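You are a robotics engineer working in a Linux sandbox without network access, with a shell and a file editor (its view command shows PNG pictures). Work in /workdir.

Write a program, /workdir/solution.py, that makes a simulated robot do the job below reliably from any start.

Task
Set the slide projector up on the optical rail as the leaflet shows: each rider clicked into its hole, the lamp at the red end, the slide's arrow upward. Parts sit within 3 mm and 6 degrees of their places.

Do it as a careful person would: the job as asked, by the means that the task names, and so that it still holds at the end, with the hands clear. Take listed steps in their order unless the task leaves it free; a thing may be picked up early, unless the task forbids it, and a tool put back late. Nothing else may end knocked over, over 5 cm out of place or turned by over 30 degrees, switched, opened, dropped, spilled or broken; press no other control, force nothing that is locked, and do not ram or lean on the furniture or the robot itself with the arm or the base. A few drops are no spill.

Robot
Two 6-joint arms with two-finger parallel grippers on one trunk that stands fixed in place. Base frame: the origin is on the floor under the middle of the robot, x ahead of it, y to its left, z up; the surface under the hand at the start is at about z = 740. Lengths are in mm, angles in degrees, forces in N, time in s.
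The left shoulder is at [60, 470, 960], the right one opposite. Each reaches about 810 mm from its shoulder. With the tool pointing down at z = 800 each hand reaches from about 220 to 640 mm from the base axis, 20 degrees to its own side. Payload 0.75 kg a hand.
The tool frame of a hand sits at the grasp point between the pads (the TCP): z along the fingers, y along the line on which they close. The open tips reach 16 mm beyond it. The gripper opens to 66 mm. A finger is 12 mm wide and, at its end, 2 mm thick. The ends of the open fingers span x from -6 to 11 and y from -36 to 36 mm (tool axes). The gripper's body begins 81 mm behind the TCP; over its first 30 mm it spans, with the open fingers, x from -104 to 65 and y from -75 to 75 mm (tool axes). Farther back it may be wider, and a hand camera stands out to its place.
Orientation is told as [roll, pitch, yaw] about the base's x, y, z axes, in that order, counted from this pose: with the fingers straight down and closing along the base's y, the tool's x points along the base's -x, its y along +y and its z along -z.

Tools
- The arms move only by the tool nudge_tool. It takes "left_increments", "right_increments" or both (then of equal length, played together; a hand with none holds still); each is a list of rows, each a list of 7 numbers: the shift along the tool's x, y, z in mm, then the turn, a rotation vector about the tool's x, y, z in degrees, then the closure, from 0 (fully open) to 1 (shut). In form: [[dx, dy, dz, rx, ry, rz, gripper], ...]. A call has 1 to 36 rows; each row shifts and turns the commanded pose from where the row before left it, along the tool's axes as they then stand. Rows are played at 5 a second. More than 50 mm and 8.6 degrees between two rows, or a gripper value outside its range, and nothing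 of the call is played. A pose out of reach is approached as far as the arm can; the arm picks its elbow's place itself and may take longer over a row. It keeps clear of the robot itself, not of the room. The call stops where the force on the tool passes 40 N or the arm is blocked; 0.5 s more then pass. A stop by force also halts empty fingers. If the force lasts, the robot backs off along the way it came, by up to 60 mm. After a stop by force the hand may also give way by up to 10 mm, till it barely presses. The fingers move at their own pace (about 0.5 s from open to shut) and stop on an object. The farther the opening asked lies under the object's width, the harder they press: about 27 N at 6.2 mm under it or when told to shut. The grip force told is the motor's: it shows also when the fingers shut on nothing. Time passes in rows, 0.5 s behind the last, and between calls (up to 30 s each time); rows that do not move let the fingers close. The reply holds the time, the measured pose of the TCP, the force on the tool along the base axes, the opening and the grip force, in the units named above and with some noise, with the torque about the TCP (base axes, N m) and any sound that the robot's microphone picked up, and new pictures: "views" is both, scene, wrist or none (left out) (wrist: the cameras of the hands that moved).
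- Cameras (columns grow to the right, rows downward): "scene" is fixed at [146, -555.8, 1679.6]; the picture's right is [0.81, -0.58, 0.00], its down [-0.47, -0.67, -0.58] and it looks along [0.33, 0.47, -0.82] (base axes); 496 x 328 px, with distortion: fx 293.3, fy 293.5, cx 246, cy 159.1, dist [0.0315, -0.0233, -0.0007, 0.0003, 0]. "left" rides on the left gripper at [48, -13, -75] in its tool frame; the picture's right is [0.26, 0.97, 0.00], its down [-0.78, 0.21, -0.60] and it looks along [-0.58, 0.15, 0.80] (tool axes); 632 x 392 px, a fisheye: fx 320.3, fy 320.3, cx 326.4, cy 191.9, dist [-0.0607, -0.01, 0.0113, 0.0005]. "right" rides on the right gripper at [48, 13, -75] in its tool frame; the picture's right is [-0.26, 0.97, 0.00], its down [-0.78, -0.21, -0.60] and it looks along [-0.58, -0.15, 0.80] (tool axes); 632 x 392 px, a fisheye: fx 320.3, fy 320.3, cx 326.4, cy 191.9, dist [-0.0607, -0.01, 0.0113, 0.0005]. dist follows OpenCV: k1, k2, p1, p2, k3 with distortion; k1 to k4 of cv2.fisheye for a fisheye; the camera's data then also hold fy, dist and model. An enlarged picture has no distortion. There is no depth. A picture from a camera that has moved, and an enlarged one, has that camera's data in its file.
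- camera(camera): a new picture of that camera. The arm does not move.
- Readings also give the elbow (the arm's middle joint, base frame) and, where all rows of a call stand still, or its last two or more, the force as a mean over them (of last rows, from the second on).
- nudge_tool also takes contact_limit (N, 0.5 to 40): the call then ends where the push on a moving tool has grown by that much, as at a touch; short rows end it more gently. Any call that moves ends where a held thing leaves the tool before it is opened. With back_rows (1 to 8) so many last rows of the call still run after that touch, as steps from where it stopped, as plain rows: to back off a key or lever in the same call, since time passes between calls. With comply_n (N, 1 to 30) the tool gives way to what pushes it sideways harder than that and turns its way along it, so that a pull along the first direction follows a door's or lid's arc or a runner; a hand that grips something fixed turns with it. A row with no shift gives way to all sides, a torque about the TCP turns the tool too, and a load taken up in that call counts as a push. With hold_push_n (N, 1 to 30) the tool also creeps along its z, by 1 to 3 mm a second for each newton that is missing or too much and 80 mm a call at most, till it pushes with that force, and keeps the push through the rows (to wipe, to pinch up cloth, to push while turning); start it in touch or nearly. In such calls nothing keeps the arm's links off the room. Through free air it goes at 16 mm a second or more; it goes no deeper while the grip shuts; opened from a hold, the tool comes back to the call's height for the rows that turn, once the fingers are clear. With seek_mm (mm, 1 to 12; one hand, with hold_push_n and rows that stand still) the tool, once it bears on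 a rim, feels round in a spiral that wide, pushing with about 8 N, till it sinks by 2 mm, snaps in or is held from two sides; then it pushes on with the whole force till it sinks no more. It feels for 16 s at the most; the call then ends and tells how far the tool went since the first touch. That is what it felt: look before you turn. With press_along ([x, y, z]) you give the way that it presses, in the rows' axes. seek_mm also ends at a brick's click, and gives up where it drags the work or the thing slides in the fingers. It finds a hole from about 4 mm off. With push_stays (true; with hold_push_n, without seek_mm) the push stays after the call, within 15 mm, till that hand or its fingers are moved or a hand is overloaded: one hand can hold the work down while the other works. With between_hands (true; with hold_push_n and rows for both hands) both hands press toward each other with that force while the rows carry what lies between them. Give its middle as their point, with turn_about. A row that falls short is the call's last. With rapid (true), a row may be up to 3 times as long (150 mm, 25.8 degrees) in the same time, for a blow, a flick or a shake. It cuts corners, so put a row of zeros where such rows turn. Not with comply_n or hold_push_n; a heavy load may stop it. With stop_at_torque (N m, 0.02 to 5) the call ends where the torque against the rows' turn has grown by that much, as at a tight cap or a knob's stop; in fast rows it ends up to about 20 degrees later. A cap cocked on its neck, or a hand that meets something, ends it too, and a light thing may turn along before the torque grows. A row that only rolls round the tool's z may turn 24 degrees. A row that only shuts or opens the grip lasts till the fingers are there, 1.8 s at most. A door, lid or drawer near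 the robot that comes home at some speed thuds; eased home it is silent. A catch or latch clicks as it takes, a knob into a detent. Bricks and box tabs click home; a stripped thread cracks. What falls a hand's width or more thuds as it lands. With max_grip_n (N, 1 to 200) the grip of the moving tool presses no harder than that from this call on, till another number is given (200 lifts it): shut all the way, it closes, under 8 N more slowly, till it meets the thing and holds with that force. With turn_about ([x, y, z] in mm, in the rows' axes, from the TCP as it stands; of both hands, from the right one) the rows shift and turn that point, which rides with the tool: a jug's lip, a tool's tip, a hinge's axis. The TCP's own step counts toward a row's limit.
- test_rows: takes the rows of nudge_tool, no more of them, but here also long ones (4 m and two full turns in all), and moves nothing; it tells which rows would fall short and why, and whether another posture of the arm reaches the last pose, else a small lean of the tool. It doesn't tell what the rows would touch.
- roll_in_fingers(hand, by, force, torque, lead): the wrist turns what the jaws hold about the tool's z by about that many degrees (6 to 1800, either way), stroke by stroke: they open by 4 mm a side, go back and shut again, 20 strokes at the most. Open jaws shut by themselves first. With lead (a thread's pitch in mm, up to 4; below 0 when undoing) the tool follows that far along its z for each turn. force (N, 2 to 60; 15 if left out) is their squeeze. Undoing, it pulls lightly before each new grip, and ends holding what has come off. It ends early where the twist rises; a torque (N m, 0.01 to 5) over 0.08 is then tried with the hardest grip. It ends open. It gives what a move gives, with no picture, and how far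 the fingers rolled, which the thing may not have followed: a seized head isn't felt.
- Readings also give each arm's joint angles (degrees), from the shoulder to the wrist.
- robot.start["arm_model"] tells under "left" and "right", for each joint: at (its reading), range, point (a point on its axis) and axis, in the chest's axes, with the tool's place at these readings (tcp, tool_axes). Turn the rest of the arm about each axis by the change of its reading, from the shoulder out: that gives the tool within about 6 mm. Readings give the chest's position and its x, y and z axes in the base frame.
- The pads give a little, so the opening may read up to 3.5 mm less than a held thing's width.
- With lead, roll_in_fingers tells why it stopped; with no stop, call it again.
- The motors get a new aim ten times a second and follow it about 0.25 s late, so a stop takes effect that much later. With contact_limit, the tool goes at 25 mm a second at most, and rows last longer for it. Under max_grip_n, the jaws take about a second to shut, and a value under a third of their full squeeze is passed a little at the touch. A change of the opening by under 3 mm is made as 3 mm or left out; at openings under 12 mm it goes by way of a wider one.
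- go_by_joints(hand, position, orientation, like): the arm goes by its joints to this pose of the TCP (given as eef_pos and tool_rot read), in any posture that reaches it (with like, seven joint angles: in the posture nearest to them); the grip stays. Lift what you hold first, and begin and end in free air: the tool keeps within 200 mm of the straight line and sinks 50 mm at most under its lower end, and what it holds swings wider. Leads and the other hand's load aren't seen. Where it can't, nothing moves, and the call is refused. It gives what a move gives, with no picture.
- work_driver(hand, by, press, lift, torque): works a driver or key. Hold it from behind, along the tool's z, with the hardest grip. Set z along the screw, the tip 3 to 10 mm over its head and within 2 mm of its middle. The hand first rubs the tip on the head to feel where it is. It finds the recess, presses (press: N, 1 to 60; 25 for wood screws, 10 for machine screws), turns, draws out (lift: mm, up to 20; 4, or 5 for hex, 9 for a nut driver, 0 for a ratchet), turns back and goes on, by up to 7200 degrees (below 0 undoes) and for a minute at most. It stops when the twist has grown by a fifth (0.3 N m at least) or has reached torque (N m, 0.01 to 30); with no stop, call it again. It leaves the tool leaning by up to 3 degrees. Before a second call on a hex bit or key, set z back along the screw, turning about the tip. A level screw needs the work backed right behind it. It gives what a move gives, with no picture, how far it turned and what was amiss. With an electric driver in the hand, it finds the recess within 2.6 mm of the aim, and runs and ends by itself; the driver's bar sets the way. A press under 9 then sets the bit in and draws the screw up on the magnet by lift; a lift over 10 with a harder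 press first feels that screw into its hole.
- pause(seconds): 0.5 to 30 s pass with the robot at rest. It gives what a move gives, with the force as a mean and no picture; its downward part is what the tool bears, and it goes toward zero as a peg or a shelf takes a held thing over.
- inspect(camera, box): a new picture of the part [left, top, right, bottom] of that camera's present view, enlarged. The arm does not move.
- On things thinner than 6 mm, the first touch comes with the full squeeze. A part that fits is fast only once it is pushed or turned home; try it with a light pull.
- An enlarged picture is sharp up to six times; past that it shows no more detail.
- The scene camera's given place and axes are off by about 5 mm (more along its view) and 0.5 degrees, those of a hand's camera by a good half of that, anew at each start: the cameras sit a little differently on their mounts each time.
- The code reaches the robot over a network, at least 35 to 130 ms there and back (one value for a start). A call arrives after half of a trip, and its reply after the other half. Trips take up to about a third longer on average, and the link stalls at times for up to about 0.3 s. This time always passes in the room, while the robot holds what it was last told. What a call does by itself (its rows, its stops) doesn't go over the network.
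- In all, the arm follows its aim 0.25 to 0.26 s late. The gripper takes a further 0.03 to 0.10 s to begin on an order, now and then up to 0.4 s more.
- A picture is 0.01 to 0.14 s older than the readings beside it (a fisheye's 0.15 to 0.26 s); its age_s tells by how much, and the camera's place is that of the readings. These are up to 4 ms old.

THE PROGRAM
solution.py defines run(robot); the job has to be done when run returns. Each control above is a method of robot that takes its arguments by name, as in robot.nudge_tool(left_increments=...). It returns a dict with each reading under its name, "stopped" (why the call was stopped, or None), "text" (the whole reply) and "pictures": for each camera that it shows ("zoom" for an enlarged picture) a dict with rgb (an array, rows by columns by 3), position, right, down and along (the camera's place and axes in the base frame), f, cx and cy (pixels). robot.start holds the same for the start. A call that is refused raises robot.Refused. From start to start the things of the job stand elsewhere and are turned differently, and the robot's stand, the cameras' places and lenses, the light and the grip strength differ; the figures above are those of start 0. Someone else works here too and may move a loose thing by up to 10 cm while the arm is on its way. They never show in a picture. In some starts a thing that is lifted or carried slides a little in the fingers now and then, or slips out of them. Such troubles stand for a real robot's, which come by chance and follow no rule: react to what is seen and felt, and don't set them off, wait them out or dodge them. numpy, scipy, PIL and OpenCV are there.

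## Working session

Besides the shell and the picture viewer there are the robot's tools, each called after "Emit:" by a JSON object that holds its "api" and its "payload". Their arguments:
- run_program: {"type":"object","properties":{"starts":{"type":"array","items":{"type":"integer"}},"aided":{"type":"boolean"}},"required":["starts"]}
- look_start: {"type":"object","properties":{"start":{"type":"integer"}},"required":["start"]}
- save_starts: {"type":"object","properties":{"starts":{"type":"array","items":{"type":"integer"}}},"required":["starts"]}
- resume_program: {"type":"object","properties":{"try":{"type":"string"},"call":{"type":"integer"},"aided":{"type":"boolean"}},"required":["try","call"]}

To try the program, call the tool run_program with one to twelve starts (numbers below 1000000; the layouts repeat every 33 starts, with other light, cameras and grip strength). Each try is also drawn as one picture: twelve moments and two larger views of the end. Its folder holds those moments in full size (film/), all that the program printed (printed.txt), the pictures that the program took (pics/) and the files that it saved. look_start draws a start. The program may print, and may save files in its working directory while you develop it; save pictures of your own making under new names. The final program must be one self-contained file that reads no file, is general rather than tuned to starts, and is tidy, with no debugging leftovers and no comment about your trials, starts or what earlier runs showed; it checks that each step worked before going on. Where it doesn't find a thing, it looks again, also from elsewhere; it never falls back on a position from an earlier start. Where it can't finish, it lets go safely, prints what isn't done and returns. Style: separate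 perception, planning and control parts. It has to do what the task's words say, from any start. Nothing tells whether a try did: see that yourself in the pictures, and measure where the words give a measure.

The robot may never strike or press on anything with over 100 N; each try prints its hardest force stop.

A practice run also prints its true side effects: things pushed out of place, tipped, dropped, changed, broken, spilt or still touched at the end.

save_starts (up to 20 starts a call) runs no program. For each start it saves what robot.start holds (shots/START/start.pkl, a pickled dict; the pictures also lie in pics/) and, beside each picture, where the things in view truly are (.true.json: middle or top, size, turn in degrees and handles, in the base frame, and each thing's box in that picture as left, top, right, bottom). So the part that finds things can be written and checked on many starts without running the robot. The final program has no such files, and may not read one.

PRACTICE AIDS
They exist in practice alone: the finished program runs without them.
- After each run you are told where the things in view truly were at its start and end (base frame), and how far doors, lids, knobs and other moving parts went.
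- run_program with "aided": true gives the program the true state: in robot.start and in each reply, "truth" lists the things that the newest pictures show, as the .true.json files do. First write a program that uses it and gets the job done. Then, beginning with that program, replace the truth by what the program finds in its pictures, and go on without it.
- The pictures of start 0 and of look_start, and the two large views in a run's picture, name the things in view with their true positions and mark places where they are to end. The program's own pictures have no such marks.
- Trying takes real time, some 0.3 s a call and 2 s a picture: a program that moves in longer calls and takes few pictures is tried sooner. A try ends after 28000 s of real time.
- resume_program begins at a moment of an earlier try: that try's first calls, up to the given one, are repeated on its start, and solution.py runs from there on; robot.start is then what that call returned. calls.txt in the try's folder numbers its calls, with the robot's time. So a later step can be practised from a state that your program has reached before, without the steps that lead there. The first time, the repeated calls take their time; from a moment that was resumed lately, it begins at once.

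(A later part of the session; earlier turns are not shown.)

```bash
cd /workdir && cat src/00_head.py src/05_kin.py src/12_kit.py src/15_gripper.py dev/hooks.py
```

```text
"""Builds the slide projector on the optical rail with two soft arms."""
import itertools
from collections import Counter
from functools import cache, cached_property

import cv2
import numpy as np
from scipy.optimize import least_squares
from scipy.spatial.transform import Rotation

# =============================================================================
# Geometry (mm and degrees; a pose is a 4 x 4 matrix)
# =============================================================================

EX, EY, EZ = np.eye(3)
DOWN = np.diag([-1.0, 1.0, -1.0])


def turn(vector):
    """Rotation matrix of a rotation vector."""
    return cv2.Rodrigues(np.radians(np.asarray(vector, float)))[0]


def turn_of(matrix):
    """Rotation vector of a rotation matrix or a pose."""
    return Rotation.from_matrix(matrix[:3, :3]).as_rotvec(degrees=True)


def pose(rotation=None, position=(0, 0, 0)):
    result = np.eye(4)
    if rotation is not None:
        result[:3, :3] = rotation
    result[:3, 3] = position
    return result


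def shift(x=0.0, y=0.0, z=0.0):
    return pose(None, (x, y, z))


def spin(x=0.0, y=0.0, z=0.0):
    return pose(turn((x, y, z)))


def inverse(frame):
    return pose(frame[:3, :3].T, -frame[:3, :3].T @ frame[:3, 3])


def apply(frame, points):
    return np.asarray(points, float) @ frame[:3, :3].T + frame[:3, 3]


def step_pose(step):
    """Pose of a step: three shifts, then a rotation vector."""
    return pose(turn(step[3:]), step[:3])


def step_between(start, end):
    """The step, in the axes of start, that leads to end."""
    relative = inverse(start) @ end
    return np.r_[relative[:3, 3], turn_of(relative)]


def spread_at(frame, deviations):
    """Covariance of a step in the axes of frame, given the deviations of a step of the body that carries it."""
    carry = np.kron(np.eye(2), frame[:3, :3].T)
    carry[:3, 3:] = frame[:3, :3].T @ np.radians(np.cross(np.eye(3), frame[:3, 3])).T
    return carry @ np.diag(np.square(deviations)) @ carry.T


def blend(start, end, share):
    return start @ step_pose(share * step_between(start, end))


def length(vectors):
    return np.linalg.norm(vectors, axis=-1)


def unit(vectors):
    vectors = np.asarray(vectors, float)
    return vectors / np.maximum(length(vectors), 1e-9)[..., None]


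def dot(a, b):
    return (a * b).sum(-1)


def angle_between(a, b):
    return np.degrees(np.arccos(np.clip(dot(unit(a), unit(b)), -1, 1)))


def heading(vector):
    return np.degrees(np.arctan2(vector[1], vector[0]))


def wrap(angle):
    return (angle + 180) % 360 - 180


def swing(a, b):
    """The smallest rotation that takes direction a to direction b."""
    return turn(unit(np.cross(a, b)) * angle_between(a, b))
class Kinematics:
    """One arm's links. All methods take single poses or stacks of them."""

    LIMITS = np.array([[-170, -100, 15, -165, 14, -168], [170, 68, 174, 165, 120, 168]], float)

    def __init__(self, model, chest):
        points = np.array(model["point"]) + chest
        self.shoulder = points[1]
        self.sense = np.sign(model["axis"][0][2])
        self.upper = length(points[3] - points[1])
        self.fore = length(points[5] - points[3])
        self.hand = length(np.add(model["tcp"], chest) - points[5])
        outward = turn(EZ * self.sense * model["at"][0])[:, 0]
        upper = points[3] - points[1]
        self.crank = heading((upper[2], upper @ outward)) - model["at"][1]

    @staticmethod
    def _turns(axes, *angles):
        angles = np.stack(angles, -1)
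        matrices = Rotation.from_euler(axes, angles.reshape(-1, len(axes)), degrees=True).as_matrix()
        return matrices.reshape(*angles.shape[:-1], 3, 3)

    def forward(self, joints):
        q = np.moveaxis(np.asarray(joints, float), -1, 0)
        upper = self._turns("ZY", self.sense * q[0], q[1] + self.crank)
        fore = self._turns("ZY", self.sense * q[0], q[1] + q[2])
        frame = np.tile(np.eye(4), (*q.shape[1:], 1, 1))
        frame[..., :3, :3] = fore @ self._turns("ZYZ", self.sense * q[3], q[4], self.sense * q[5])
        frame[..., :3, 3] = (self.shoulder + self.upper * upper[..., 2] + self.fore * fore[..., 2]
                             + self.hand * frame[..., :3, 2])
        return frame

    def jacobian(self, joints, point=(0, 0, 0)):
        """How a point of the tool shifts and turns (base axes) for a degree of each joint."""
        here, *probes = self.forward(joints + 0.01 * np.vstack([np.zeros(6), np.eye(6)]))
        return 100 * np.array([[*(apply(probe, point) - apply(here, point)), *turn_of(probe @ inverse(here))]
                               for probe in probes]).T

    def wrist(self, frame):
        """The wrist's place, counted from the shoulder."""
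        return frame[..., :3, 3] - self.hand * frame[..., :3, 2] - self.shoulder

    def pulled_in(self, frame):
        """The pose, drawn level toward the shoulder as far as it lies out of reach."""
        wrist, frame = self.wrist(frame), frame.copy()
        most = np.sqrt(np.maximum((self.upper + self.fore - 4) ** 2 - wrist[..., 2] ** 2, 0))
        frame[..., :2, 3] -= unit(wrist[..., :2]) * np.maximum(length(wrist[..., :2]) - most, 0)[..., None]
        return frame

    def solve(self, frame):
        """Joint angles with the elbow up and the wrist bent down; stretched out if the pose is too far."""
        wrist = self.wrist(frame)
        a, b, c = self.upper, self.fore, length(wrist)
        swivel = np.degrees(np.arctan2(wrist[..., 1], wrist[..., 0]))
        rise, bend = np.degrees(np.arccos(np.clip(
            [(a * a + c * c - b * b) / (2 * a * c), (c * c - a * a - b * b) / (2 * a * b)], -1, 1)))
        lean = angle_between(wrist, EZ) - rise
        rest = np.swapaxes(self._turns("ZY", swivel, lean + bend), -1, -2) @ frame[..., :3, :3]
        twist, nod, roll = np.degrees([np.arctan2(rest[..., 1, 2], rest[..., 0, 2]),
                                       np.arccos(np.clip(rest[..., 2, 2], -1, 1)),
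                                       np.arctan2(rest[..., 2, 1], -rest[..., 2, 0])])
        return np.stack([self.sense * swivel, lean - self.crank, bend + self.crank,
                         self.sense * twist, nod, self.sense * roll], -1)

    def strain(self, frame):
        """0 for a comfortable pose, growing near the arm's limits, infinite beyond them."""
        q = self.solve(frame)
        cost = (np.maximum(0, (55 - q[..., 2]) / 22) ** 2 + np.maximum(0, (32 - q[..., 4]) / 14) ** 2
                + np.maximum(0, (abs(q[..., 3]) - 90) / 60) ** 2 + np.maximum(0, (abs(q[..., 5]) - 150) / 15) ** 2)
        return np.where(((q >= self.LIMITS[0]) & (q <= self.LIMITS[1])).all(-1), cost, np.inf)
def block(x, y, z0, z1, bevel, colour, at=0.0):
    """A box that is centred on the z axis, or lies off it along x."""
    return (at - x, at + x, -y, y, z0, z1, bevel, colour)


def collar(x, y, hole_x, hole_y, z0, z1, bevel, colour):
    """Four boxes around a hole."""
    return [(*span, z0, z1, bevel, colour) for span in (
        (-x, x, hole_y, y), (-x, x, -y, -hole_y), (hole_x, x, -hole_y, hole_y), (-x, -hole_x, -hole_y, hole_y))]


def slot_frame(at):
    """The bar and the two grooved posts that take a mount."""
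    boxes = [block(7, 30, 34, 42, 0.5, "black", at)]
    for side in (-1, 1):
        boxes.append((at - 7, at + 7, *sorted((25.3 * side, 30 * side)), 42, 76, 0.5, "black"))
        boxes += [(at + x0, at + x1, *sorted((21 * side, 25.3 * side)), 42, 75, 0, "black")
                  for x0, x1 in ((-7, -3.35), (3.35, 7))]
    return boxes


def mount_shape(colour):
    return Shape([block(3, 25, 2, 48, 0.5, colour), block(3, 23, 0, 50, 0.5, colour)],
                 [ring((3 * side, 0, 25), EX * side, 18.7, 20) for side in (-1, 1)])


HOLES = (-134.5, -69.5, -17.5, 45.5, 143.5)
PEG = [block(5, 5, 2.2, 34, 0, "steel"), block(3.8, 3.8, 0, 2.2, 0, "steel")]
RAIL_SHAPE = Shape(
    [(-164.5, -160, -15, 15, 12, 34, 0, "red"), (-160, 164.5, -15, 15, 12, 34, 0, "steel")]
    + [block(16, 60, 0, 12, 2.2, "black", at) for at in (-119.5, 120.5)],
    [ring((x, 0, 34), EZ, 2.8, 8) for x in HOLES], spacing=7)
RIDER_SHAPE = Shape(
    collar(16, 22, 5.2, 5.2, 18, 38, 0.5, "grey") + [block(16, 22, 12, 18, 0.5, "grey")]
    + [(-16, 16, y0, y1, 2, 12, 0, "grey") for y0, y1 in ((-22, -15.3), (15.3, 22))],
    [line((16 * side, -20, 18), (16 * side, 20, 18), EX * side, 7) for side in (-1, 1)]
    + [line((-14, 22 * side, z), (14, 22 * side, z), EY * side, 5) for side in (-1, 1) for z in (12, 18)])
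HOLDER_SHAPE = Shape(slot_frame(0) + PEG)
LAMP_SHAPE = Shape(slot_frame(21) + PEG + [block(20, 25, 34, 92, 3, "green", -6)], [ring((14.2, 0, 67), EX, 16, 20)])
SCREEN_SHAPE = Shape([block(6, 14, 34, 46, 0.7, "black"), block(2, 45, 40, 112, 0.7, "white")] + PEG)
SOCKET_SHAPE = Shape(collar(14, 14, 5.3, 5.3, 0, 18, 0.3, "wood"))
STAND_SHAPE = Shape([block(11, 31.4, 0, 14, 0.3, "wood")])


class Kind:
    """A sort of part.

    entry is how far it slides from its first touch to its seat, sides are the directions in which
    it can lie stably, twins the turns that leave it the same, and each pinch is the axis across
    which the fingers close, the point between the pads, the width there and a cost.
    """

    def __init__(self, name, shape, colour, entry, sides, twins, pinches, fixture=None):
        self.name, self.shape, self.colour, self.entry = name, shape, colour, entry
        self.sides, self.twins, self.pinches, self.fixture = sides, twins, pinches, fixture


def mount_kind(name, colour):
    pinches = [(quarter[:3, 1], apply(quarter, (x, 0, 42)), 50, abs(x) / 2) for quarter in QUARTERS for x in (-4, 0, 4)]
    return Kind(name, mount_shape(colour), colour, 34, [EX, -EX], [a @ b for a in QUARTERS for b in HALF_TURNS],
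                pinches, STAND_SHAPE)


HALF_TURNS = [spin(), spin(z=180)]
QUARTERS = [shift(z=25) @ spin(x=angle) @ shift(z=-25) for angle in (0, 90, 180, 270)]
RAIL = Kind("rail", RAIL_SHAPE, "red", 0, [], [spin()],
            [(EY, (x, 0, 21), 30, (x / 50) ** 2) for x in (-80, -40, 0, 40, 80)])
RIDER = Kind("rider", RIDER_SHAPE, "grey", 12, [-EZ, EX, -EX, EY, -EY], HALF_TURNS,
             [(EY, (0, 0, 26), 44, 0), (EX, (0, 0, 26), 32, 0.2)])
LAMP = Kind("lamp", LAMP_SHAPE, "green", 20, [-EX, EZ], [spin()],
            [(EY, (x, 0, z), 50, cost) for x, z, cost in ((-4, 62, 0), (-4, 75, 0.1), (3, 83, 0.4), (-14, 50, 0.4))]
            + [(EY, (21, 0, 58), 60, 1.5), (EX, (-6, 0, 83), 40, 0.6)]
            + [(EX, (-6, y, 83), 40, 0.8) for y in (-14, 14)] + [(EX, (1, y, 40), 54, 1.2) for y in (-18, 18)]
            + [(EZ, (3, y, 63), 58, 1.8) for y in (-17, 17)])
HOLDER = Kind("holder", HOLDER_SHAPE, "black", 20, [EX, -EX], HALF_TURNS,
              [(EX, (0, 0, 39), 14, 0), (EY, (0, 0, 55), 60, 2)]
              + [(EY, (0, y, 64), 9, 1.2) for y in (-25.5, 25.5)], SOCKET_SHAPE)
SCREEN = Kind("screen", SCREEN_SHAPE, "white", 20, [EX, -EX], HALF_TURNS,
              [(EX, (0, 0, 78), 4, 0), (EY, (0, 0, 27), 10, 1)], SOCKET_SHAPE)
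FILTER = mount_kind("yellow filter", "yellow")
CONDENSER = mount_kind("blue lens", "blue")
SLIDE = mount_kind("slide", "orange")
OBJECTIVE = mount_kind("red lens", "red")
# The gripper. A finger's corners are (x, distance outward from its pad, z) in the tool frame.
FULL_OPENING = 66.0
PAD = np.array([3.3, 0.0, 12.0])
FINGER_HULLS = (
    np.array([(8.1, 0, 16), (-1.5, 0, 16), (8.1, 2.4, 16), (-1.5, 2.4, 16),
              (18.9, 5, -36), (18.9, 23.6, -36), (-28.5, 7.3, -60), (-28.5, 30, -60)]),
    np.array([(x, y, z) for x, z in ((19, -36), (25, -44), (26, -53), (20, -70), (-30, -70)) for y in (6, 31)]),
)


def finger_points(points, side, opening):
    return (np.asarray(points, float) + [0, opening / 2, 0]) * [1, side, 1]


def finger_outline(opening):
    """The straight edges of both fingers that a hand camera sees against the background."""
    edges = [((6, 0, 16), (0, 0, 16), 8), ((-3, 0.35, 11.8), (-25, 6.35, -50), 15),
             ((8.5, 3.25, 14), (16.65, 19.1, -25), 11)]
    return Shape([], [line(*finger_points([start, end], side, opening), -EZ, count)
                      for start, end, count in edges for side in (-1, 1)])


def finger_skin(depths, opening, count, margin=0.0):
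    """Points on the inner and outer faces of both fingers, at these distances from their tips."""
    points = [(x, y, 16 - depth) for depth in depths for y in (0.096 * depth, min(2.4 + 0.41 * depth, 31))
              for x in np.linspace(-1.5 - 0.355 * depth - margin, 8.1 + 0.22 * depth + margin, count)]
    return np.vstack([finger_points(points, side, opening) for side in (-1, 1)])


def gripper_skin(opening):
    """Points all over the fingers, the gripper's body and the wrist."""
    body = [(x, y, -81) for x in np.linspace(-104, 65, 8) for y in np.linspace(-75, 75, 7)]
    rear = [(x, y, -125) for x in (-104, -20, 65) for y in (-75, 0, 75)]
    wrist = [(x, y, -215) for x in (-45, 45) for y in (-45, 45)]
    return np.vstack([finger_skin((0, 8, 17, 27, 40, 55, 70), opening, 3), body, rear, wrist])


def opening_for(width):
    return min(width + 16, FULL_OPENING)


# ---- dev hooks ----
import pickle as _pk, time as _tm, traceback as _tb
np.set_printoptions(precision=1, suppress=True, linewidth=200)
_S = {'n': 0, 'calls': 0, 't0': _tm.time(), 'link': None, 'log': [], 'depth': 0}
def _p(*a): print('[%4d %4.0fs r%4.0f]' % (_S['calls'], _S['link'].readings['time_s'] if _S['link'] else 0, _tm.time() - _S['t0']), *a, flush=True)
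def _wrap(cls, name, before=None, after=None):
    g = globals(); f = getattr(cls, name) if cls else g[name]
    def w(*a, **k):
        if before: before(*a, **k)
        r = f(*a, **k)
        if after: after(r, *a, **k)
        return r
    setattr(cls, name, w) if cls else g.__setitem__(name, w)
def _call(r, link, tool, **k):
    _S['calls'] += 1; _S['link'] = link
    if r.get('truth'): _S['truth'] = r['truth']
    for l in r['text'].split('\n'):
        if l.startswith('heard'): _p('   ', l[:100])
    if r.get('stopped'): _p('    STOP', str(r['stopped'])[:90], *[(h, r[h + '_joint angles'], r[h + '_eef_pos'], r[h + '_ft_force']) for h in ('left', 'right') if h + '_increments' in k])
    if _tm.time() - _S['t0'] > 2100 or _S.get('troubles', 0) > 14: raise SystemExit('WATCHDOG')
_wrap(Link, 'call', after=_call)
def _view(r, v, data, eye):
    v.number = _S['calls']; v.items = []
    _S['log'].append(('view', v.number, eye.arm.name, {a: b for a, b in eye.arm.link.readings.items() if a.startswith(('left', 'right'))}, {a: b for a, b in data.items() if a != 'rgb'}, eye.arm.offsets.copy(), eye.grey))
_wrap(View, '__init__', after=_view)
def _name(shape): return next((k.name for k in (RAIL, RIDER, LAMP, HOLDER, SCREEN, FILTER, CONDENSER, SLIDE, OBJECTIVE) if k.shape is shape), 'assembly')
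def _draw(v, shape, frame, others=()):
    B = inverse(v.camera); _, px, n, sp = visible_edges(v, shape, B @ frame, [(s, B @ f) for s, f in others])
    _S['log'].append(('draw', v.number, px.astype(np.float32), (n[:, ::-1] * [-1, 1] * np.maximum(sp[:, None] * .2, .5)).astype(np.float32)))
def _match(f, v, shape, frame, spread, others=()):
    k = next((k for k in (RAIL, RIDER, LAMP, HOLDER, SCREEN, FILTER, CONDENSER, SLIDE, OBJECTIVE) if k.shape is shape), None)
    _p('    match #%d %s sup %.2f n %d' % (v.number, _name(shape), f.support, f.count), 'col %.2f' % colour_share(v, k, f.frame, others) if k else '', step_between(frame, f.frame)); _draw(v, shape, f.frame, others)
    _S['log'].append(('match', v.number, k.name if k else (shape.low, shape.high, shape.edges.astype(np.float32)), frame, spread, [(s.low, s.high, g) for s, g in others], f.frame, f.support))
_wrap(View, 'match', after=_match)
def _rec(r, v, kind, place, *a):
    _p('  recognise #%d %s %.2f' % (v.number, kind.name, r[0]), apply(r[1], kind.shape.middle), 'tilt %.0f' % angle_between(r[1][:3, 2], EZ)); _draw(v, kind.shape, r[1])
_wrap(None, 'recognise', after=_rec)
def _hold(h, F): T = F @ h.grasp; return '%s pinch %d slant %.0f q %s' % (h.arm.name, h.pinch, -np.sign(T[2, 0]) * angle_between(T[:3, 2], -EZ), np.rint(h.arm.links.solve(T)).astype(int))
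def _plan(l, scene, part, arms, goals, held=None):
    if l.stop is None: return _p('plan', part.kind.name, 'no goals')
    _p('plan', part.kind.name, part.middle, 'held' if held else '', '%.1f' % l.cost, _hold(l.hold, part.frame), '->', l.stop.seat.name if l.stop.seat else l.stop.frame[:3, 3], '' if l.stop in goals else 'HALT', _hold(l.hold, l.stop.frame))
_wrap(None, 'plan_carry', after=_plan)
_wrap(RailPlanner, 'next_move', after=lambda m, p: _p('railplan', p.start, 'berth', p.berth(), *([] if m is None else ['to', m[1][-1][:2, 3], round(heading(m[1][-1][:3, 0])), _hold(m[0], m[1][0]), _hold(m[0], m[1][-1]), [b.middle for b in m[2]]])))
_wrap(Handler, 'grip', after=lambda r, h, hold: _p('  gripped %.1f' % hold.arm.opening, 'pad', apply(hold.grasp, PAD)))
def _miss(h, goal): a = h.mover.hold.arm; return apply(a.pose, h.tip) - goal, 'F', np.array(a.reading('ft_force'))
_wrap(Handler, 'offer', after=lambda r, h, goal, entry: _p('  offer', 'IN' if r else 'MISS', *_miss(h, goal)))
_wrap(Handler, 'push_home', after=lambda r, h, goal: _p('  home', *_miss(h, goal)))
_wrap(Handler, 'confirm', after=lambda r, h, arm, part, seat, *a: _p('SEATED', seat.name))
_wrap(Arm, 'inch', after=lambda r, a, pt, tg, *x, **k: _p('      inch z%.1f' % tg[2], apply(a.pose, pt) - tg, 'F', np.array(a.reading('ft_force'))))
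def _tr(r, a, frames, pace=45, rest=0):
    _S['log'].append(('travel', _S['calls'], a.name, a.aim.copy(), a.joints, a.joints_for(frames[-1]), a.joints_for(frames[-2]) if len(frames) > 1 else _S['q0'], a.closure))
    _p('      travel', a.pose[:3, 3] - frames[-1][:3, 3], '%.1f' % length(step_between(a.pose, frames[-1])[3:]), 'slack', a.slack.round(2).tolist())
_wrap(Arm, 'travel', before=lambda a, *x, **k: _S.__setitem__('q0', a.joints), after=_tr)
_wrap(Arm, 'set_fingers', after=lambda r, a, o: _p('      fingers %.0f -> %.1f' % (o, a.opening)))
def _ti(self, *a):
    Exception.__init__(self, *a); _S['troubles'] = _S.get('troubles', 0) + 1; _p('TROUBLE', *a)
Trouble.__init__ = _ti
_wrap(Scene, 'put', after=lambda r, s, part, frame, *a: _p('PUT', part.kind.name, apply(frame, part.kind.shape.middle), 'tilt %.0f' % angle_between(frame[:3, 2], EZ), *([part.seat.name, step_between(part.frame, frame), 'fast' * part.fast] if part.seat else [])))
_wrap(Arm, 'lean', after=lambda r, a, fs, pt, *x, **k: _p('      lean', fs, apply(a.pose, pt), 'F', np.array(a.reading('ft_force'))))
def _surveyed(r, s):
    _p('surveyed', [a.offsets for a in s.arms], '%.1f' % s.calibration.table, 'lost', [p.kind.name for p in s.scene.parts if p.lost])
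    _pk.dump((vars(s.scene.ground), s.scene.rail.frame, [None if p.lost else p.frame for p in s.scene.parts], [(a.offsets, a.eye.grey) for a in s.arms]), open('scene.pkl', 'wb'))
_wrap(Scout, 'survey', after=_surveyed)
_run = run
def run(robot):
    try: _run(robot)
    except BaseException: print(_tb.format_exc()[-1500:])
    print('\n' * 40 + 'troubles', _S.get('troubles', 0))
    _pk.dump((robot.start, _S['log']), open('log.pkl', 'wb'))
```

```bash
cd /workdir && cat src/20_picture.py src/25_eye.py
```

```text
# =============================================================================
# Perception: pictures, and shapes fitted to their edges
# =============================================================================

class Picture:
    """A camera picture. All poses that go with it are told in the camera's frame."""

    DIRECTIONS = 12

    def __init__(self, data):
        self.rgb = np.asarray(data["rgb"])
        self.size = np.array(self.rgb.shape[1::-1])
        self.focal = float(data["f"])
        self.centre = np.array([data["cx"], data["cy"]], float)
        self.fisheye = np.asarray(data["dist"], float) if data.get("model") == "fisheye" else None
        self.usable = np.zeros(self.rgb.shape[:2], np.uint8)
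        self.usable[3:-3, 3:-3] = 1
        if self.fisheye is not None:
            rows, columns = np.indices(self.usable.shape)
            self.usable[np.hypot(columns - self.centre[0], rows - self.centre[1]) > 0.97 * self.focal] = 0

    def _bend(self, angle):
        return angle * np.polyval([*self.fisheye[::-1], 1], angle ** 2)

    def project(self, points):
        points = np.asarray(points, float)
        if self.fisheye is None:
            scale = 1 / np.maximum(points[..., 2], 1.0)
        else:
            aside = np.maximum(length(points[..., :2]), 1e-9)
            scale = self._bend(np.minimum(np.arctan2(aside, points[..., 2]), 1.6)) / aside
        return self.centre + self.focal * points[..., :2] * scale[..., None]

    def rays(self, pixels):
        flat = (np.asarray(pixels, float) - self.centre) / self.focal
        aside = np.maximum(length(flat), 1e-9)[..., None]
        angle = np.arctan(aside)
        if self.fisheye is not None:
            for _ in range(8):
                angle = angle + aside - self._bend(angle)
        return np.concatenate([flat / aside * np.sin(angle), np.cos(angle)], -1)

    def sees(self, pixels):
        spots = np.clip(np.rint(pixels), 0, self.size - 1).astype(int)
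        return self.usable[spots[..., 1], spots[..., 0]] > 0

    def cover(self, points, margin):
        """Takes the convex outline of these points out of the usable area."""
        hull = cv2.convexHull(np.clip(self.project(points), -2e4, 2e4).astype(np.int32))
        cv2.fillConvexPoly(self.usable, hull, 0)
        cv2.polylines(self.usable, [hull], True, 0, max(1, round(2 * np.radians(margin) * self.focal)))

    def shrunk(self, focal):
        """The same picture with at most this focal length."""
        factor = min(1.0, focal / self.focal)
        if factor > 0.75:
            return self
        size = np.rint(self.size * factor).astype(int)
        factor = size[0] / self.size[0]
        small = Picture({"rgb": cv2.resize(self.rgb, size, interpolation=cv2.INTER_AREA), "f": self.focal * factor,
                         **dict(zip(("cx", "cy"), (self.centre + 0.5) * factor - 0.5))})
        small.fisheye = self.fisheye
        small.usable &= cv2.erode(cv2.resize(self.usable, size, interpolation=cv2.INTER_NEAREST_EXACT), None)
        return small

    @cached_property
    def colours(self):
        """Log brightness, red over green, and green over blue."""
        mix = np.array([[0.3, 0.5, 0.2], [1, -1, 0], [0, 1, -1]], np.float32)
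        return np.log(cv2.GaussianBlur(self.rgb.astype(np.float32), (0, 0), 0.7) + 10) @ mix.T

    def sample(self, image, points):
        """The image's values at these points, and which of them are in view."""
        pixels = self.project(points)
        spots = np.clip(np.rint(pixels), 0, self.size - 1).astype(int)
        return image[spots[..., 1], spots[..., 0]], self.sees(pixels)

    @cached_property
    def tones(self):
        """Log brightness and two colour contrasts, in which edges are measured."""
        mix = np.array([[0.3, 0.5, 0.2], [1.2, -1.2, 0], [0.5, 0.5, -1.0]], np.float32)
        return cv2.GaussianBlur(np.log(self.rgb.astype(np.float32) + 25) @ mix.T, (0, 0), 0.7)

    @cached_property
    def edge_maps(self):
        """For each edge direction, how near each pixel lies to such an edge (half size)."""
        smooth = cv2.GaussianBlur(self.tones, (0, 0), 0.6)
        gx, gy = (cv2.Sobel(smooth, cv2.CV_32F, *order) / 8 for order in ((1, 0), (0, 1)))
        xx, yy, xy = dot(gx, gx), dot(gy, gy), dot(gx, gy)
        strength, angle = np.sqrt(np.hypot(xx - yy, 2 * xy)), np.arctan2(2 * xy, xx - yy) / 2
        rows, columns = np.indices(angle.shape, np.float32)
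        across = [cv2.remap(strength, columns + k * np.cos(angle), rows + k * np.sin(angle), cv2.INTER_LINEAR)
                  for k in (-1, 1, -4, 4)]
        ridge = np.maximum(strength - np.minimum(*across[2:]) - np.median(strength), 0)
        ridge = ridge / (ridge + 0.008) * (strength >= np.maximum(*across[:2])) * self.usable
        maps = []
        for index in range(self.DIRECTIONS):
            aligned = ridge * np.clip(2 * np.cos(angle - np.float32(np.pi * index / self.DIRECTIONS)) ** 24, 0, 1)
            thick = cv2.dilate(aligned, np.ones((3, 3), np.uint8))
            maps.append(cv2.GaussianBlur(thick, (0, 0), 1.3)[::2, ::2])
        return np.array(maps)

    def crossings(self, pixels, normals, spans, reach):
        """Offsets and weights of the edges that cross each sample's normal."""
        offsets = np.arange(-reach - 5, reach + 6, dtype=float)
        tangents = normals[:, ::-1] * [-1, 1] * np.clip(spans, 2, 24)[:, None]
        grid = (pixels[:, None, None] + offsets[:, None] * normals[:, None, None]
                + np.linspace(-0.45, 0.45, 7)[:, None, None] * tangents[:, None, None]).astype(np.float32)
        profile = cv2.remap(self.tones, grid.reshape(len(pixels), -1, 2), None, cv2.INTER_LINEAR,
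                            borderMode=cv2.BORDER_REPLICATE).reshape(*grid.shape[:3], 3).mean(1)
        slope = (profile[:, 5:-3] - profile[:, 3:-5]) / 2 - (profile[:, 8:] - profile[:, :-8]) / 16
        strength = length(slope) * (dot(slope, profile[:, 5:-3] - profile[:, 3:-5]) > 0)
        strength = np.minimum(strength, length(profile[:, 5:-3] - profile[:, 3:-5]) / 2)
        before, here, after = strength[:, :-2], strength[:, 1:-1], strength[:, 2:]
        places = offsets[5:-5] + 0.5 * (after - before) / np.maximum(2 * here - before - after, 1e-6)
        peaks = np.maximum(here - 1.5 * np.median(here), 0) * ((here > before) & (here >= after))
        peaks *= self.sees(grid[:, 3, 5:-5])
        best = np.argsort(-peaks, axis=1)[:, :4]
        peaks = np.take_along_axis(peaks, best, 1)
        weights = peaks / (peaks + 0.006) * np.sqrt(peaks / (peaks[:, :1] + 1e-9))
        return np.clip(np.take_along_axis(places, best, 1), -99, 99), weights


class Fit:
    """A shape's fitted pose, the share of its edges that were found there, and how sure the pose is."""

    def __init__(self, frame, support=0.0, count=0, information=None):
        self.frame, self.support, self.count = frame, support, count
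        self.information = np.zeros((6, 6)) if information is None else information


def visible_edges(picture, shape, frame, others=()):
    """Points (shape's frame), pixels, normals and pixel lengths of the edge samples in view."""
    points, tangents, spans = shape.outline(inverse(frame)[:3, 3])
    seen = apply(frame, points)
    pixels = picture.project(seen)
    run = picture.project(seen + 0.1 * tangents @ frame[:3, :3].T) - pixels
    keep = picture.sees(pixels) & (length(run) * length(seen) > 0.02 * picture.focal)
    for other, other_frame in others:
        back = inverse(other_frame)
        keep[keep] = ~other.hides(back[:3, 3], apply(back, 0.985 * seen[keep]))
    return points[keep], pixels[keep], unit(run[keep])[:, ::-1] * [1, -1], (10 * length(run) * spans)[keep]


def search_shape(picture, shape, frames, reach, others=(), keep=3):
    """Slides each pose over the picture by up to reach degrees.

    Gives the best matches: score, pose tried, and the slide as a rotation about the camera.
    """
    span = int(np.radians(reach) * picture.focal / 2) + 1
    maps = np.pad(picture.edge_maps, ((0, 0), (span, span), (span, span)))
    windows = np.lib.stride_tricks.sliding_window_view(maps, (2 * span + 1,) * 2, (1, 2))
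    found = []
    for frame in frames:
        points, pixels, normals, _ = visible_edges(picture, shape, frame, others)
        if len(points) < 10:
            continue
        spots = np.rint(pixels / 2).astype(int)
        directions = np.rint(np.arctan2(normals[:, 1], normals[:, 0]) / np.pi * picture.DIRECTIONS).astype(int)
        scores = windows[directions % picture.DIRECTIONS, spots[:, 1], spots[:, 0]].sum(0) / (len(points) + 10)
        for _ in range(min(keep, 1 + 4 // len(frames))):
            row, column = np.unravel_index(scores.argmax(), scores.shape)
            found.append((float(scores[row, column]), frame, pixels.mean(0), 2.0 * (np.array([column, row]) - span)))
            scores[max(row - 2, 0):row + 3, max(column - 2, 0):column + 3] = 0
    found.sort(key=lambda entry: -entry[0])
    return [(score, frame, swing(*picture.rays([middle, middle + slide])))
            for score, frame, middle, slide in found[:keep]]


def fit_shape(pictures, shape, frame, spread, others=(), reach=3.0, expected=None):
    """Pulls a pose onto the pictures' edges, which lie up to reach mm away.

    spread tells how far the pose may lie from the expected one: six deviations
    or a covariance, for a step in the shape's axes.
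    """
    expected = frame if expected is None else expected
    spread = np.asarray(spread, float)
    prior = np.linalg.inv(spread) if spread.ndim == 2 else np.diag(spread ** -2.0)
    result = Fit(frame)
    for width in (reach, reach / 2, reach / 4, 0.5, 0.0):
        tracks = []
        for picture in pictures:
            points, pixels, normals, spans = visible_edges(picture, shape, frame, others)
            if len(points) >= 4:
                blur = max(0.6 + picture.focal / 2500, 0.5 * width * picture.focal / length(apply(frame, points)).mean())
                places, weights = picture.crossings(pixels, normals, spans, int(2.2 * blur) + 3)
                tracks.append((picture, points, normals, dot(pixels, normals)[:, None] + places, weights, blur))
        if not tracks:
            return result
        for _ in range(3):
            information, pull, support = np.zeros((6, 6)), np.zeros(6), []
            for picture, points, normals, places, weights, blur in tracks:
                probes = apply(frame, points[:, None] + 0.01 * np.vstack([np.zeros(3), np.eye(3)]))
                along = dot(picture.project(probes), normals[:, None])
                slope = (along[:, 1:] - along[:, :1]) / 0.01
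                jacobian = np.hstack([slope, np.radians(np.cross(points, slope))])
                misses = places - along[:, :1]
                match = weights * np.exp(-0.5 * (misses / blur) ** 2)
                share = match / (match.sum(1, keepdims=True) + 0.2)
                information += (jacobian.T * share.sum(1)) @ jacobian / (2 * blur ** 2)
                pull += jacobian.T @ dot(share, misses) / (2 * blur ** 2)
                support.append(1.2 * share.sum(1))
            frame = frame @ step_pose(np.linalg.solve(information + prior,
                                                      pull + prior @ step_between(frame, expected)))
        support = np.concatenate(support)
        result = Fit(frame, support.mean(), len(support), information)
    return result


def camera_pose(data):
    axes = np.array([data["right"], data["down"], data["along"]], float).T
    return pose(turn(turn_of(axes)), data["position"])


def find_camera_mount(picture, nominal, opening):
    """Where a hand camera truly sits in the tool frame, told by its view of the fingers."""
    fingers, tool = finger_outline(opening), inverse(nominal)
    tries = [shift(*unit(tool[:3, 3]) * depth) @ tool for depth in range(-9, 10, 3)]
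    fits = [fit_shape([picture], fingers, pose(tool[:3, :3], slide @ frame[:3, 3]), [5, 5, 5, 0.3, 0.3, 0.3],
                      reach=2, expected=tool) for _, frame, slide in search_shape(picture, fingers, tries, 6)]
    best = max(fits, key=lambda fit: fit.support)
    return inverse(best.frame) if best.support > 0.7 else None


def cover_fingers(picture, mount, opening):
    for hull, side in itertools.product(FINGER_HULLS, (-1, 1)):
        picture.cover(apply(inverse(mount), np.vstack([finger_points(hull, side, opening + give)
                                                       for give in (0, 1.5)])), 0.6)
class View(Picture):
    """A picture of a hand camera, with the arm's posture at that moment."""

    def __init__(self, data, eye):
        super().__init__(data)
        self.eye, self.joints = eye, eye.arm.joints
        cover_fingers(self, eye.mount, eye.arm.opening)

    @property
    def camera(self):
        return self.eye.arm.links.forward(self.joints + self.eye.arm.offsets) @ self.eye.mount

    def colours_at(self, points):
        """The colours at these points (base frame), counted from the table's, and which are in view."""
        colours, seen = self.sample(self.colours, apply(inverse(self.camera), points))
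        return colours - self.eye.grey, seen

    def match(self, shape, frame, spread, others=()):
        """Fits a shape that is expected at this pose; poses are told in the base frame."""
        camera = self.camera
        back = inverse(camera)
        expected, others = back @ frame, [(other, back @ other_frame) for other, other_frame in others]
        spread = np.diag(np.square(spread)) if np.ndim(spread) == 1 else spread
        middle = apply(expected, shape.middle)
        aside = (np.eye(3) - np.outer(unit(middle), unit(middle))) @ expected[:3, :3] @ np.hstack(
            [np.eye(3), np.radians(np.cross(np.eye(3), shape.middle)).T])
        gain = spread @ aside.T @ np.linalg.inv(aside @ spread @ aside.T + 0.1 * np.eye(3))
        scale = np.repeat([1, np.radians(shape.radius)], 3)
        sizes, ways = np.linalg.eigh((spread - gain @ aside @ spread) * np.outer(scale, scale))
        counts = [min(int(np.sqrt(size) * 0.7), most) for size, most in zip(sizes[4:], (1, 4))]
        tries = [expected @ step_pose(ways[:, 4:] @ (np.sqrt(sizes[4:]) * steps * 2.5 / np.add(counts, 0.7)) / scale)
                 for steps in itertools.product(*(range(-count, count + 1) for count in counts))]
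        reach = np.degrees(np.arctan2(2.2 * np.sqrt(np.trace(aside @ spread @ aside.T)), length(middle)))
        starts = [expected]
        for _, tried, slide in search_shape(self.shrunk(1.6 * length(middle)), shape, tries, min(reach, 12), others):
            spot = apply(tried, shape.middle)
            starts.append(tried @ step_pose(gain @ (slide @ spot - spot)))
        fits = [fit_shape([self], shape, start, spread, others, length(middle) / 70, expected) for start in starts]
        steps = [step_between(expected, fit.frame) for fit in fits]
        best = fits[np.argmax([fit.support * fit.count / (fit.count + 6) - 0.003 * step @ np.linalg.solve(spread, step)
                               for fit, step in zip(fits, steps)])]
        best.frame = camera @ best.frame
        return best


class Eye:
    """The camera on one hand."""

    def __init__(self, arm):
        self.arm = arm
        data = arm.link.robot.start["pictures"][arm.name]
        self.lens = Picture(data)
        nominal = inverse(arm.read_pose) @ camera_pose(data)
        found = find_camera_mount(self.lens, nominal, arm.opening)
        self.mount = nominal if found is None else found
        self.grey = np.array([5.0, 0.0, 0.0])

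    @property
    def pose(self):
        return self.arm.pose @ self.mount

    def glance(self):
        return View(self.arm.link.call("camera", camera=self.arm.name)["pictures"][self.arm.name], self)

    def study(self, points, margin):
        """An enlarged picture of these points with a margin in mm."""
        seen = apply(inverse(self.pose), np.reshape(points, (-1, 3)))
        pixels = np.clip(self.lens.project(seen), 0, self.lens.size)
        half = np.ptp(pixels, axis=0).max() / 2 + margin * self.lens.focal / length(seen).mean()
        half = np.clip(half, 50, self.lens.size.min() / 2)
        middle = np.clip((pixels.min(0) + pixels.max(0)) / 2, half, self.lens.size - half)
        box = np.rint([*(middle - half), *(middle + half)]).astype(int).tolist()
        return View(self.arm.link.call("inspect", camera=self.arm.name, box=box)["pictures"]["zoom"], self)


class Landmark:
    """Something that stands level and still, a known height above the table."""

    def __init__(self, frame, level):
        self.place = np.array([*frame[:2, 3], heading(frame[:3, 0])])
        self.level = level

    def frame(self, table, place=None):
        x, y, yaw = self.place if place is None else place
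        return pose(turn(EZ * yaw), (x, y, table + self.level))


class Calibration:
    """Finds the joints' offsets and the table's height from sightings of landmarks."""

    OFFSET_SPREAD = np.array([1.5, 1, 1, 3, 3, 3])
    CAMERA_SPREAD = [0.6, 0.6, 0.6, 0.2, 0.2, 0.2]
    TABLE, TABLE_SPREAD = 740.0, 2.0

    def __init__(self, arms):
        self.arms, self.sightings, self.table = arms, [], self.TABLE

    def add(self, view, landmark, fit):
        seen = inverse(view.camera) @ fit.frame
        spread = 4 * np.linalg.inv(fit.information + 0.01 * np.eye(6)) + spread_at(seen, self.CAMERA_SPREAD)
        self.sightings.append((view.eye, view.joints, landmark, seen, np.linalg.inv(np.linalg.cholesky(spread))))
        self.solve()

    def solve(self):
        landmarks = list(dict.fromkeys(sighting[2] for sighting in self.sightings))

        def split(values):
            return (dict(zip(self.arms, values[:12].reshape(2, 6))), values[12],
                    dict(zip(landmarks, values[13:].reshape(-1, 3))))

        def misses(values):
            offsets, table, places = split(values)
            rows = [values[:12] / np.tile(self.OFFSET_SPREAD, 2), [(table - self.TABLE) / self.TABLE_SPREAD]]
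            for eye, joints, landmark, seen, weight in self.sightings:
                camera = eye.arm.links.forward(joints + offsets[eye.arm]) @ eye.mount
                miss = weight @ step_between(camera @ seen, landmark.frame(table, places[landmark]))
                rows.append(miss / (1 + miss @ miss / 30) ** 0.25)
            return np.concatenate(rows)

        start = np.concatenate([*(arm.offsets for arm in self.arms), [self.table], *(mark.place for mark in landmarks)])
        offsets, self.table, places = split(least_squares(misses, start, max_nfev=12, ftol=1e-3).x)
        for arm in self.arms:
            arm.offsets = offsets[arm]
        for landmark in landmarks:
            landmark.place = places[landmark]
```

```bash
cd /workdir && cat src/35_find.py; cat dev/lg.sh; for s in 99 100 104 108 112; do echo == $s; grep -E "TROUBLE|STOP|railplan|heard: (?!snap)" runs/023_start$s/printed.txt | cut -c1-210; done
```

```text
CONVINCING = 0.58


def propose(views, kind, ground, taken, near=None):
    """Places that show a patch of the part's colour and size, the likeliest first."""
    clear = ground.top & (ground.strange == 0)
    boxes = np.vstack([apply(frame, shape.corners) for shape, frame in taken])
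    free, backdrop = clear_of(boxes) > 10, np.where(depth_in(clear) > 6, 1, 0.15)
    width = kind.shape.radius / 3.2 / GROUND.cell
    heights, scores = ground.table + np.array([15, 12 + 0.55 * kind.shape.high[:, 2].max()]), []
    for height in heights:
        points, votes, weights = GROUND.points(height), 0, 0.05
        for view in views:
            colours, seen = view.colours_at(points)
            eye = view.camera[:3, 3]
            seen &= clear_of(eye + (boxes - eye) * (eye[2] - height) / np.maximum(eye[2] - boxes[..., 2:], 40)) > 8
            rays = unit(eye - points)
            telling = GROUND.at(backdrop, points - rays * (height - ground.table) / rays[..., 2:])
            weight = seen * rays[..., 2] ** 4 * np.sqrt(telling)
            votes += weight * np.sqrt(telling) * likeness(colours, kind.colour) * (1 - likeness(colours, "table"))
            weights += weight
        evidence = votes / weights * free
        scores.append(cv2.GaussianBlur(evidence, (0, 0), width) - 1.2 * cv2.GaussianBlur(evidence, (0, 0), 3 * width))
    best = np.max(scores, axis=0) * free * (depth_in(~clear) < 50)
    if near is not None:
        best *= 2 / (1 + (length(GROUND.places - near[:2]) / 115) ** 6)
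    elif kind.fixture:
        best *= 1 + 1.5 * (depth_in(ground.boards == 0) < 20)
    while best.max() > 0.02:
        cell = np.unravel_index(best.argmax(), best.shape)
        yield np.array([*GROUND.places[cell], heights[np.argmax([score[cell] for score in scores])]])
        best[length(GROUND.places - GROUND.places[cell]) < 1.1 * kind.shape.radius] = 0


def lay(shape, rotation, place, floor):
    """The pose of a shape that is turned so, with its middle over the place, resting on the floor."""
    frame = pose(rotation, np.r_[place[:2], 0] - rotation @ shape.middle)
    return shift(z=floor - apply(frame, shape.corners)[..., 2].min()) @ frame


def face_down(side):
    """A rotation that turns this side of a part downward."""
    return turn(180 * EX) if side[2] > 0.5 else swing(side, -EZ)


def fixtures(kind, frame):
    """The wooden socket or stand that a part is in, if it stands upright on a board."""
    upright = max((frame @ twin for twin in kind.twins), key=lambda twin: twin[2, 2])
    return [(kind.fixture, upright)] * bool(kind.fixture and upright[2, 2] > 0.98 and upright[2, 3] < Calibration.TABLE + 20)


def colour_share(view, kind, frame, others=()):
    """How much of the part's surface in view has the colour that it should have."""
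    points, names = kind.shape.skin
    points = apply(frame, points[names == kind.colour])
    colours, seen = view.colours_at(points)
    for shape, shape_frame in [(kind.shape, frame), *others]:
        back = inverse(shape_frame)
        seen &= ~shape.hides(apply(back, view.camera[:3, 3]), apply(back, points))
    return likeness(colours[seen], kind.colour).sum() / (seen.sum() + 1)


def belief(view, kind, fit, others=()):
    """How well edges and colour bear out a fit: over CONVINCING for a right one."""
    return fit.support * fit.count / (fit.count + 5) * min(1, 0.4 + 2.5 * colour_share(view, kind, fit.frame, others))


def arrow_up(view, frame):
    """The slide's pose, turned by quarters so that its z axis follows the arrow."""
    def brightness(turned):
        face = np.sign(apply(inverse(turned), view.camera[:3, 3])[0])
        marks = [(face, y, z) for y, z in ((-4.5, 29), (4.5, 29), (0, 33), (0, 19))]
        return view.colours_at(apply(turned, marks))[0][:, 0].mean()

    return min((frame @ quarter for quarter in QUARTERS), key=brightness)


def recognise(view, kind, place, floor, others=()):
    """Finds a part that lies near this place in any attitude. Gives the belief in it and its pose."""
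    shape, camera = kind.shape, view.camera
    back, distance = inverse(camera), length(place - camera[:3, 3])
    small = view.shrunk(1.3 * distance)
    tries = [lay(shape, turn(EZ * yaw) @ face_down(side), place, floor)
             for side in (-EZ, EZ, -EX, EY, EX, -EY)[:6 if len(kind.twins) == 1 else 4] for yaw in range(0, 360, 10)]
    nods = [np.zeros(3), 5 * EZ, -5 * EZ] + [turn(EZ * way) @ (11 * EX) for way in range(0, 360, 60)]
    for reach, keep in ((0.6 * shape.radius + 10, 16), (6, 8), (6, 6)):
        found = []
        for _, tried, slide in search_shape(small, shape, back @ tries, np.degrees(reach / distance), keep=4 * keep):
            frame, ray = camera @ tried, camera[:3, :3] @ slide @ apply(tried, shape.middle)
            middle = camera[:3, 3] + ray * (apply(frame, shape.middle)[2] - camera[2, 3]) / ray[2]
            if all(length(turn_of(inverse(rival) @ frame @ twin)) > 7 for rival, _ in found for twin in kind.twins):
                found.append((frame, middle))
        tries = [lay(shape, turn(nod) @ frame[:3, :3], middle, floor) for frame, middle in found[:keep] for nod in nods]
    fits = []
    for frame in tries[::len(nods)]:
        frame, wobble = max((frame @ twin for twin in kind.twins), key=lambda twin: twin[2, 2]), 8
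        if fixtures(kind, frame):
            frame, wobble = lay(shape, swing(frame[:3, 2], EZ) @ frame[:3, :3], apply(frame, shape.middle), floor), 2
        hiding = [(other, back @ other_frame) for other, other_frame in [*others, *fixtures(kind, frame)]]
        fit = fit_shape([view], shape, back @ frame, [8, 8, 8, wobble, wobble, 8], hiding, reach=5)
        fit.frame = camera @ fit.frame
        fits.append((belief(view, kind, fit, others), fit.frame))
    return max(fits, key=lambda entry: entry[0])


def is_possible(shape, frame, floor, others):
    """Whether a shape at this pose keeps out of the floor and of other things."""
    skin = apply(frame, shape.skin[0][::3])
    return skin[:, 2].min() > floor - 9 and all((other.distance(apply(inverse(other_frame), skin)) < -3).mean() < 0.06
                                                for other, other_frame in others)


def find_rail(view, shape, guesses, wobble):
    """The best fit of the rail, bare or with parts on it, near these poses.

    The camera may be turned by wobble degrees.
    """
    fits = []
    for guess in guesses:
        spread = np.diag(np.square([8, 8, 1, 0.1, 0.1, 3])) + spread_at(
            inverse(view.camera) @ guess, wobble * np.array([1.5, 1.5, 4, 1, 1, 1]))
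        fits.append(view.match(shape, guess, spread))
    return max(fits, key=lambda fit: fit.support * fit.count / (fit.count + 30)
               + 0.3 * colour_share(view, RAIL, fit.frame, [(shape, fit.frame)]))


def is_rail(fit):
    return fit.support > 0.62 and fit.count > 90
#!/bin/bash
# lg.sh RUN from to [exclude-regex]
awk -v a=$2 -v b=$3 '/^\[/{n=$2; if ($1!="[") n=substr($1,2)} {if (n+0>=a && n+0<=b) print}' /workdir/runs/$1*/printed.txt | grep -Ev "${4:-zzzz}" | sed -E 's/^\[ *([0-9]+) +[0-9]+s r *[0-9]+\] */\1 /; s/  +/ /g' | cut -c1-${W:-150}
== 99
[  69  126s r 148] railplan [ 431.1  -12.6 -150.1] berth [364. -96. 270.] to [364. -96.] -90 right pinch 2 slant 15 q [53 52 65 -8 50 27] right pinch 2 slant 15 q [ 47  35  97  17  38 -56] [array([ 385.1, -185.
[  74  140s r 159] TROUBLE the rider is not where it was
[  84  162s r 179] railplan [ 431.1  -12.6 -150.1] berth [364. -96. 270.] to [364. -96.] -90 right pinch 2 slant 15 q [53 52 65 -8 50 27] right pinch 2 slant 15 q [ 47  35  97  17  38 -56] [array([ 312.3, -217.
[ 106  192s r 207] railplan [ 431.1  -12.6 -150.1] berth [364. -96. 270.] to [364. -96.] -90 right pinch 2 slant 15 q [53 52 65 -8 50 27] right pinch 2 slant 15 q [ 47  35  97  17  38 -56] []
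[ 126  218s r 232] railplan [365.4 -88.5 -90.9] berth None
[ 536  721s r 811] TROUBLE the yellow filter at station 1 is not home
[ 539  731s r 820] TROUBLE the yellow filter is not where it was
[ 554  758s r 849] TROUBLE the yellow filter does not sit in the fingers as it should
[ 633  891s r 996] TROUBLE the rail is not where it was
[ 639  929s r1060] TROUBLE the rail was not found
[ 645  982s r1134] TROUBLE the rail was not found
[ 651 1034s r1204] TROUBLE the rail was not found
[ 657 1082s r1269] TROUBLE the rail was not found
[ 663 1135s r1340] TROUBLE the rail was not found
[ 669 1187s r1408] TROUBLE the rail was not found
[ 675 1238s r1479] TROUBLE the rail was not found
[ 681 1291s r1552] TROUBLE the rail was not found
[ 687 1344s r1624] TROUBLE the rail was not found
[ 693 1397s r1696] TROUBLE the rail was not found
== 100
[  74  150s r 172] railplan [416.1   2.1 164.6] berth [348. -40. 270.] to [416.1   2.1] -150 right pinch 2 slant 15 q [ 58  60  48 -15  68  78] right pinch 2 slant 15 q [55 52 63 -8 51 29] []
[  96  191s r 207] railplan [ 414.2    0.7 -150.9] berth [348. -40. 270.] to [348. -40.] -90 right pinch 2 slant 15 q [55 52 64 -8 51 31] right pinch 2 slant 15 q [ 53  40  88  14  41 -47] [array([ 395.4, -172.
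[ 119  230s r 245] railplan [ 414.2    0.7 -150.9] berth [348. -40. 270.] to [348. -40.] -90 right pinch 2 slant 15 q [55 52 64 -8 51 31] right pinch 2 slant 15 q [ 53  40  88  14  41 -47] [array([ 269.8, -138.
[ 139  264s r 281] railplan [ 414.2    0.7 -150.9] berth [348. -40. 270.] to [348. -40.] -90 right pinch 2 slant 15 q [55 52 64 -8 51 31] right pinch 2 slant 15 q [ 53  40  88  14  41 -47] []
[ 159  296s r 309] railplan [350.1 -36.8 -90. ] berth None
[ 412  613s r 746] TROUBLE the rail is not where it was
[ 419  637s r 786] TROUBLE the rail was not found
[ 426  666s r 833] TROUBLE the rail was not found
[ 706 1034s r1273] TROUBLE the lamp is not where it was
== 104
[  69  133s r 155] railplan [420.9  12.1 -90. ] berth None
[ 295  442s r 489] TROUBLE the fingers did not close right on the lamp
[ 307  464s r 507] TROUBLE the fingers did not close right on the lamp
[ 311  470s r 515] TROUBLE the lamp is not where it was
[ 375  554s r 595] TROUBLE the fingers did not close right on the holder
[ 393  583s r 621] TROUBLE the fingers did not close right on the holder
[ 485  706s r 765] TROUBLE the holder does not sit in the fingers as it should
[ 488  711s r 772] TROUBLE the holder does not sit in the fingers as it should
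[ 493  723s r 787] TROUBLE the holder does not sit in the fingers as it should
== 108
[  67  124s r 148] railplan [469.8 -43.7 -88.6] berth [356. -72. 270.] to [356. -72.] -90 right pinch 2 slant 15 q [ 42  55  58  13  58 -55] right pinch 2 slant 15 q [ 49  37  94  16  39 -52] []
[  88  156s r 176] railplan [356.2 -76.8 -89. ] berth None
[ 270  382s r 432] TROUBLE the rail is not where it was
[ 277  408s r 474] TROUBLE the rail was not found
[ 284  437s r 517] TROUBLE the rail was not found
[ 315  508s r 587] TROUBLE the rail is not where it was
== 112
[  77  150s r 169] railplan [ 436.9 -129.4  140.8] berth [ 356. -104.  270.] to [ 416. -116.] -120 right pinch 2 slant 15 q [ 48  45  79 -18  57  97] right pinch 2 slant 15 q [ 43  37  95   8  34 -23] []
[  99  191s r 206] railplan [ 417.2 -110.8 -133.9] berth [ 356. -104.  270.] to [ 356. -104.] -90 right pinch 2 slant 15 q [45 37 94  0 34 -1] right pinch 2 slant 15 q [ 47  34 100  18  36 -57] []
[ 119  220s r 232] railplan [349.3 -96.5 -94.6] berth None
[ 242  378s r 417] TROUBLE the rider at station 3 is not home
[ 373  533s r 604] TROUBLE the rider at station 5 is not home
[ 387  553s r 625] TROUBLE the rail is not where it was
[ 389  560s r 634]     STOP stopped in row 15 (right hand): the held thing left the tool; the commanded pose is now th ('right', [51.8, 10.7, 0.0, 99.9, -2.5, 74.8, 62.6], [299.3, -179.4, 939.3], [1.3, 1.3, 1.3
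[ 389  560s r 634] TROUBLE the right arm was stopped: stopped in row 15 (right hand): the held thing left the tool; the commanded pose is now the measured one
[ 398  585s r 679] TROUBLE the rail was not found
[ 404  610s r 725] TROUBLE the rail was not found
[ 410  634s r 768] TROUBLE the rail was not found
[ 416  659s r 816] TROUBLE the rail was not found
[ 422  684s r 864] TROUBLE the rail was not found
[ 428  709s r 913] TROUBLE the rail was not found
[ 434  734s r 959] TROUBLE the rail was not found
[ 440  758s r1004] TROUBLE the rail was not found
[ 446  783s r1048] TROUBLE the rail was not found
[ 452  807s r1089] TROUBLE the rail was not found
[ 458  832s r1133] TROUBLE the rail was not foundgrep: warning: ? at start of expression
grep: warning: ? at start of expression
grep: warning: ? at start of expression
grep: warning: ? at start of expression
grep: warning: ? at start of expression
```

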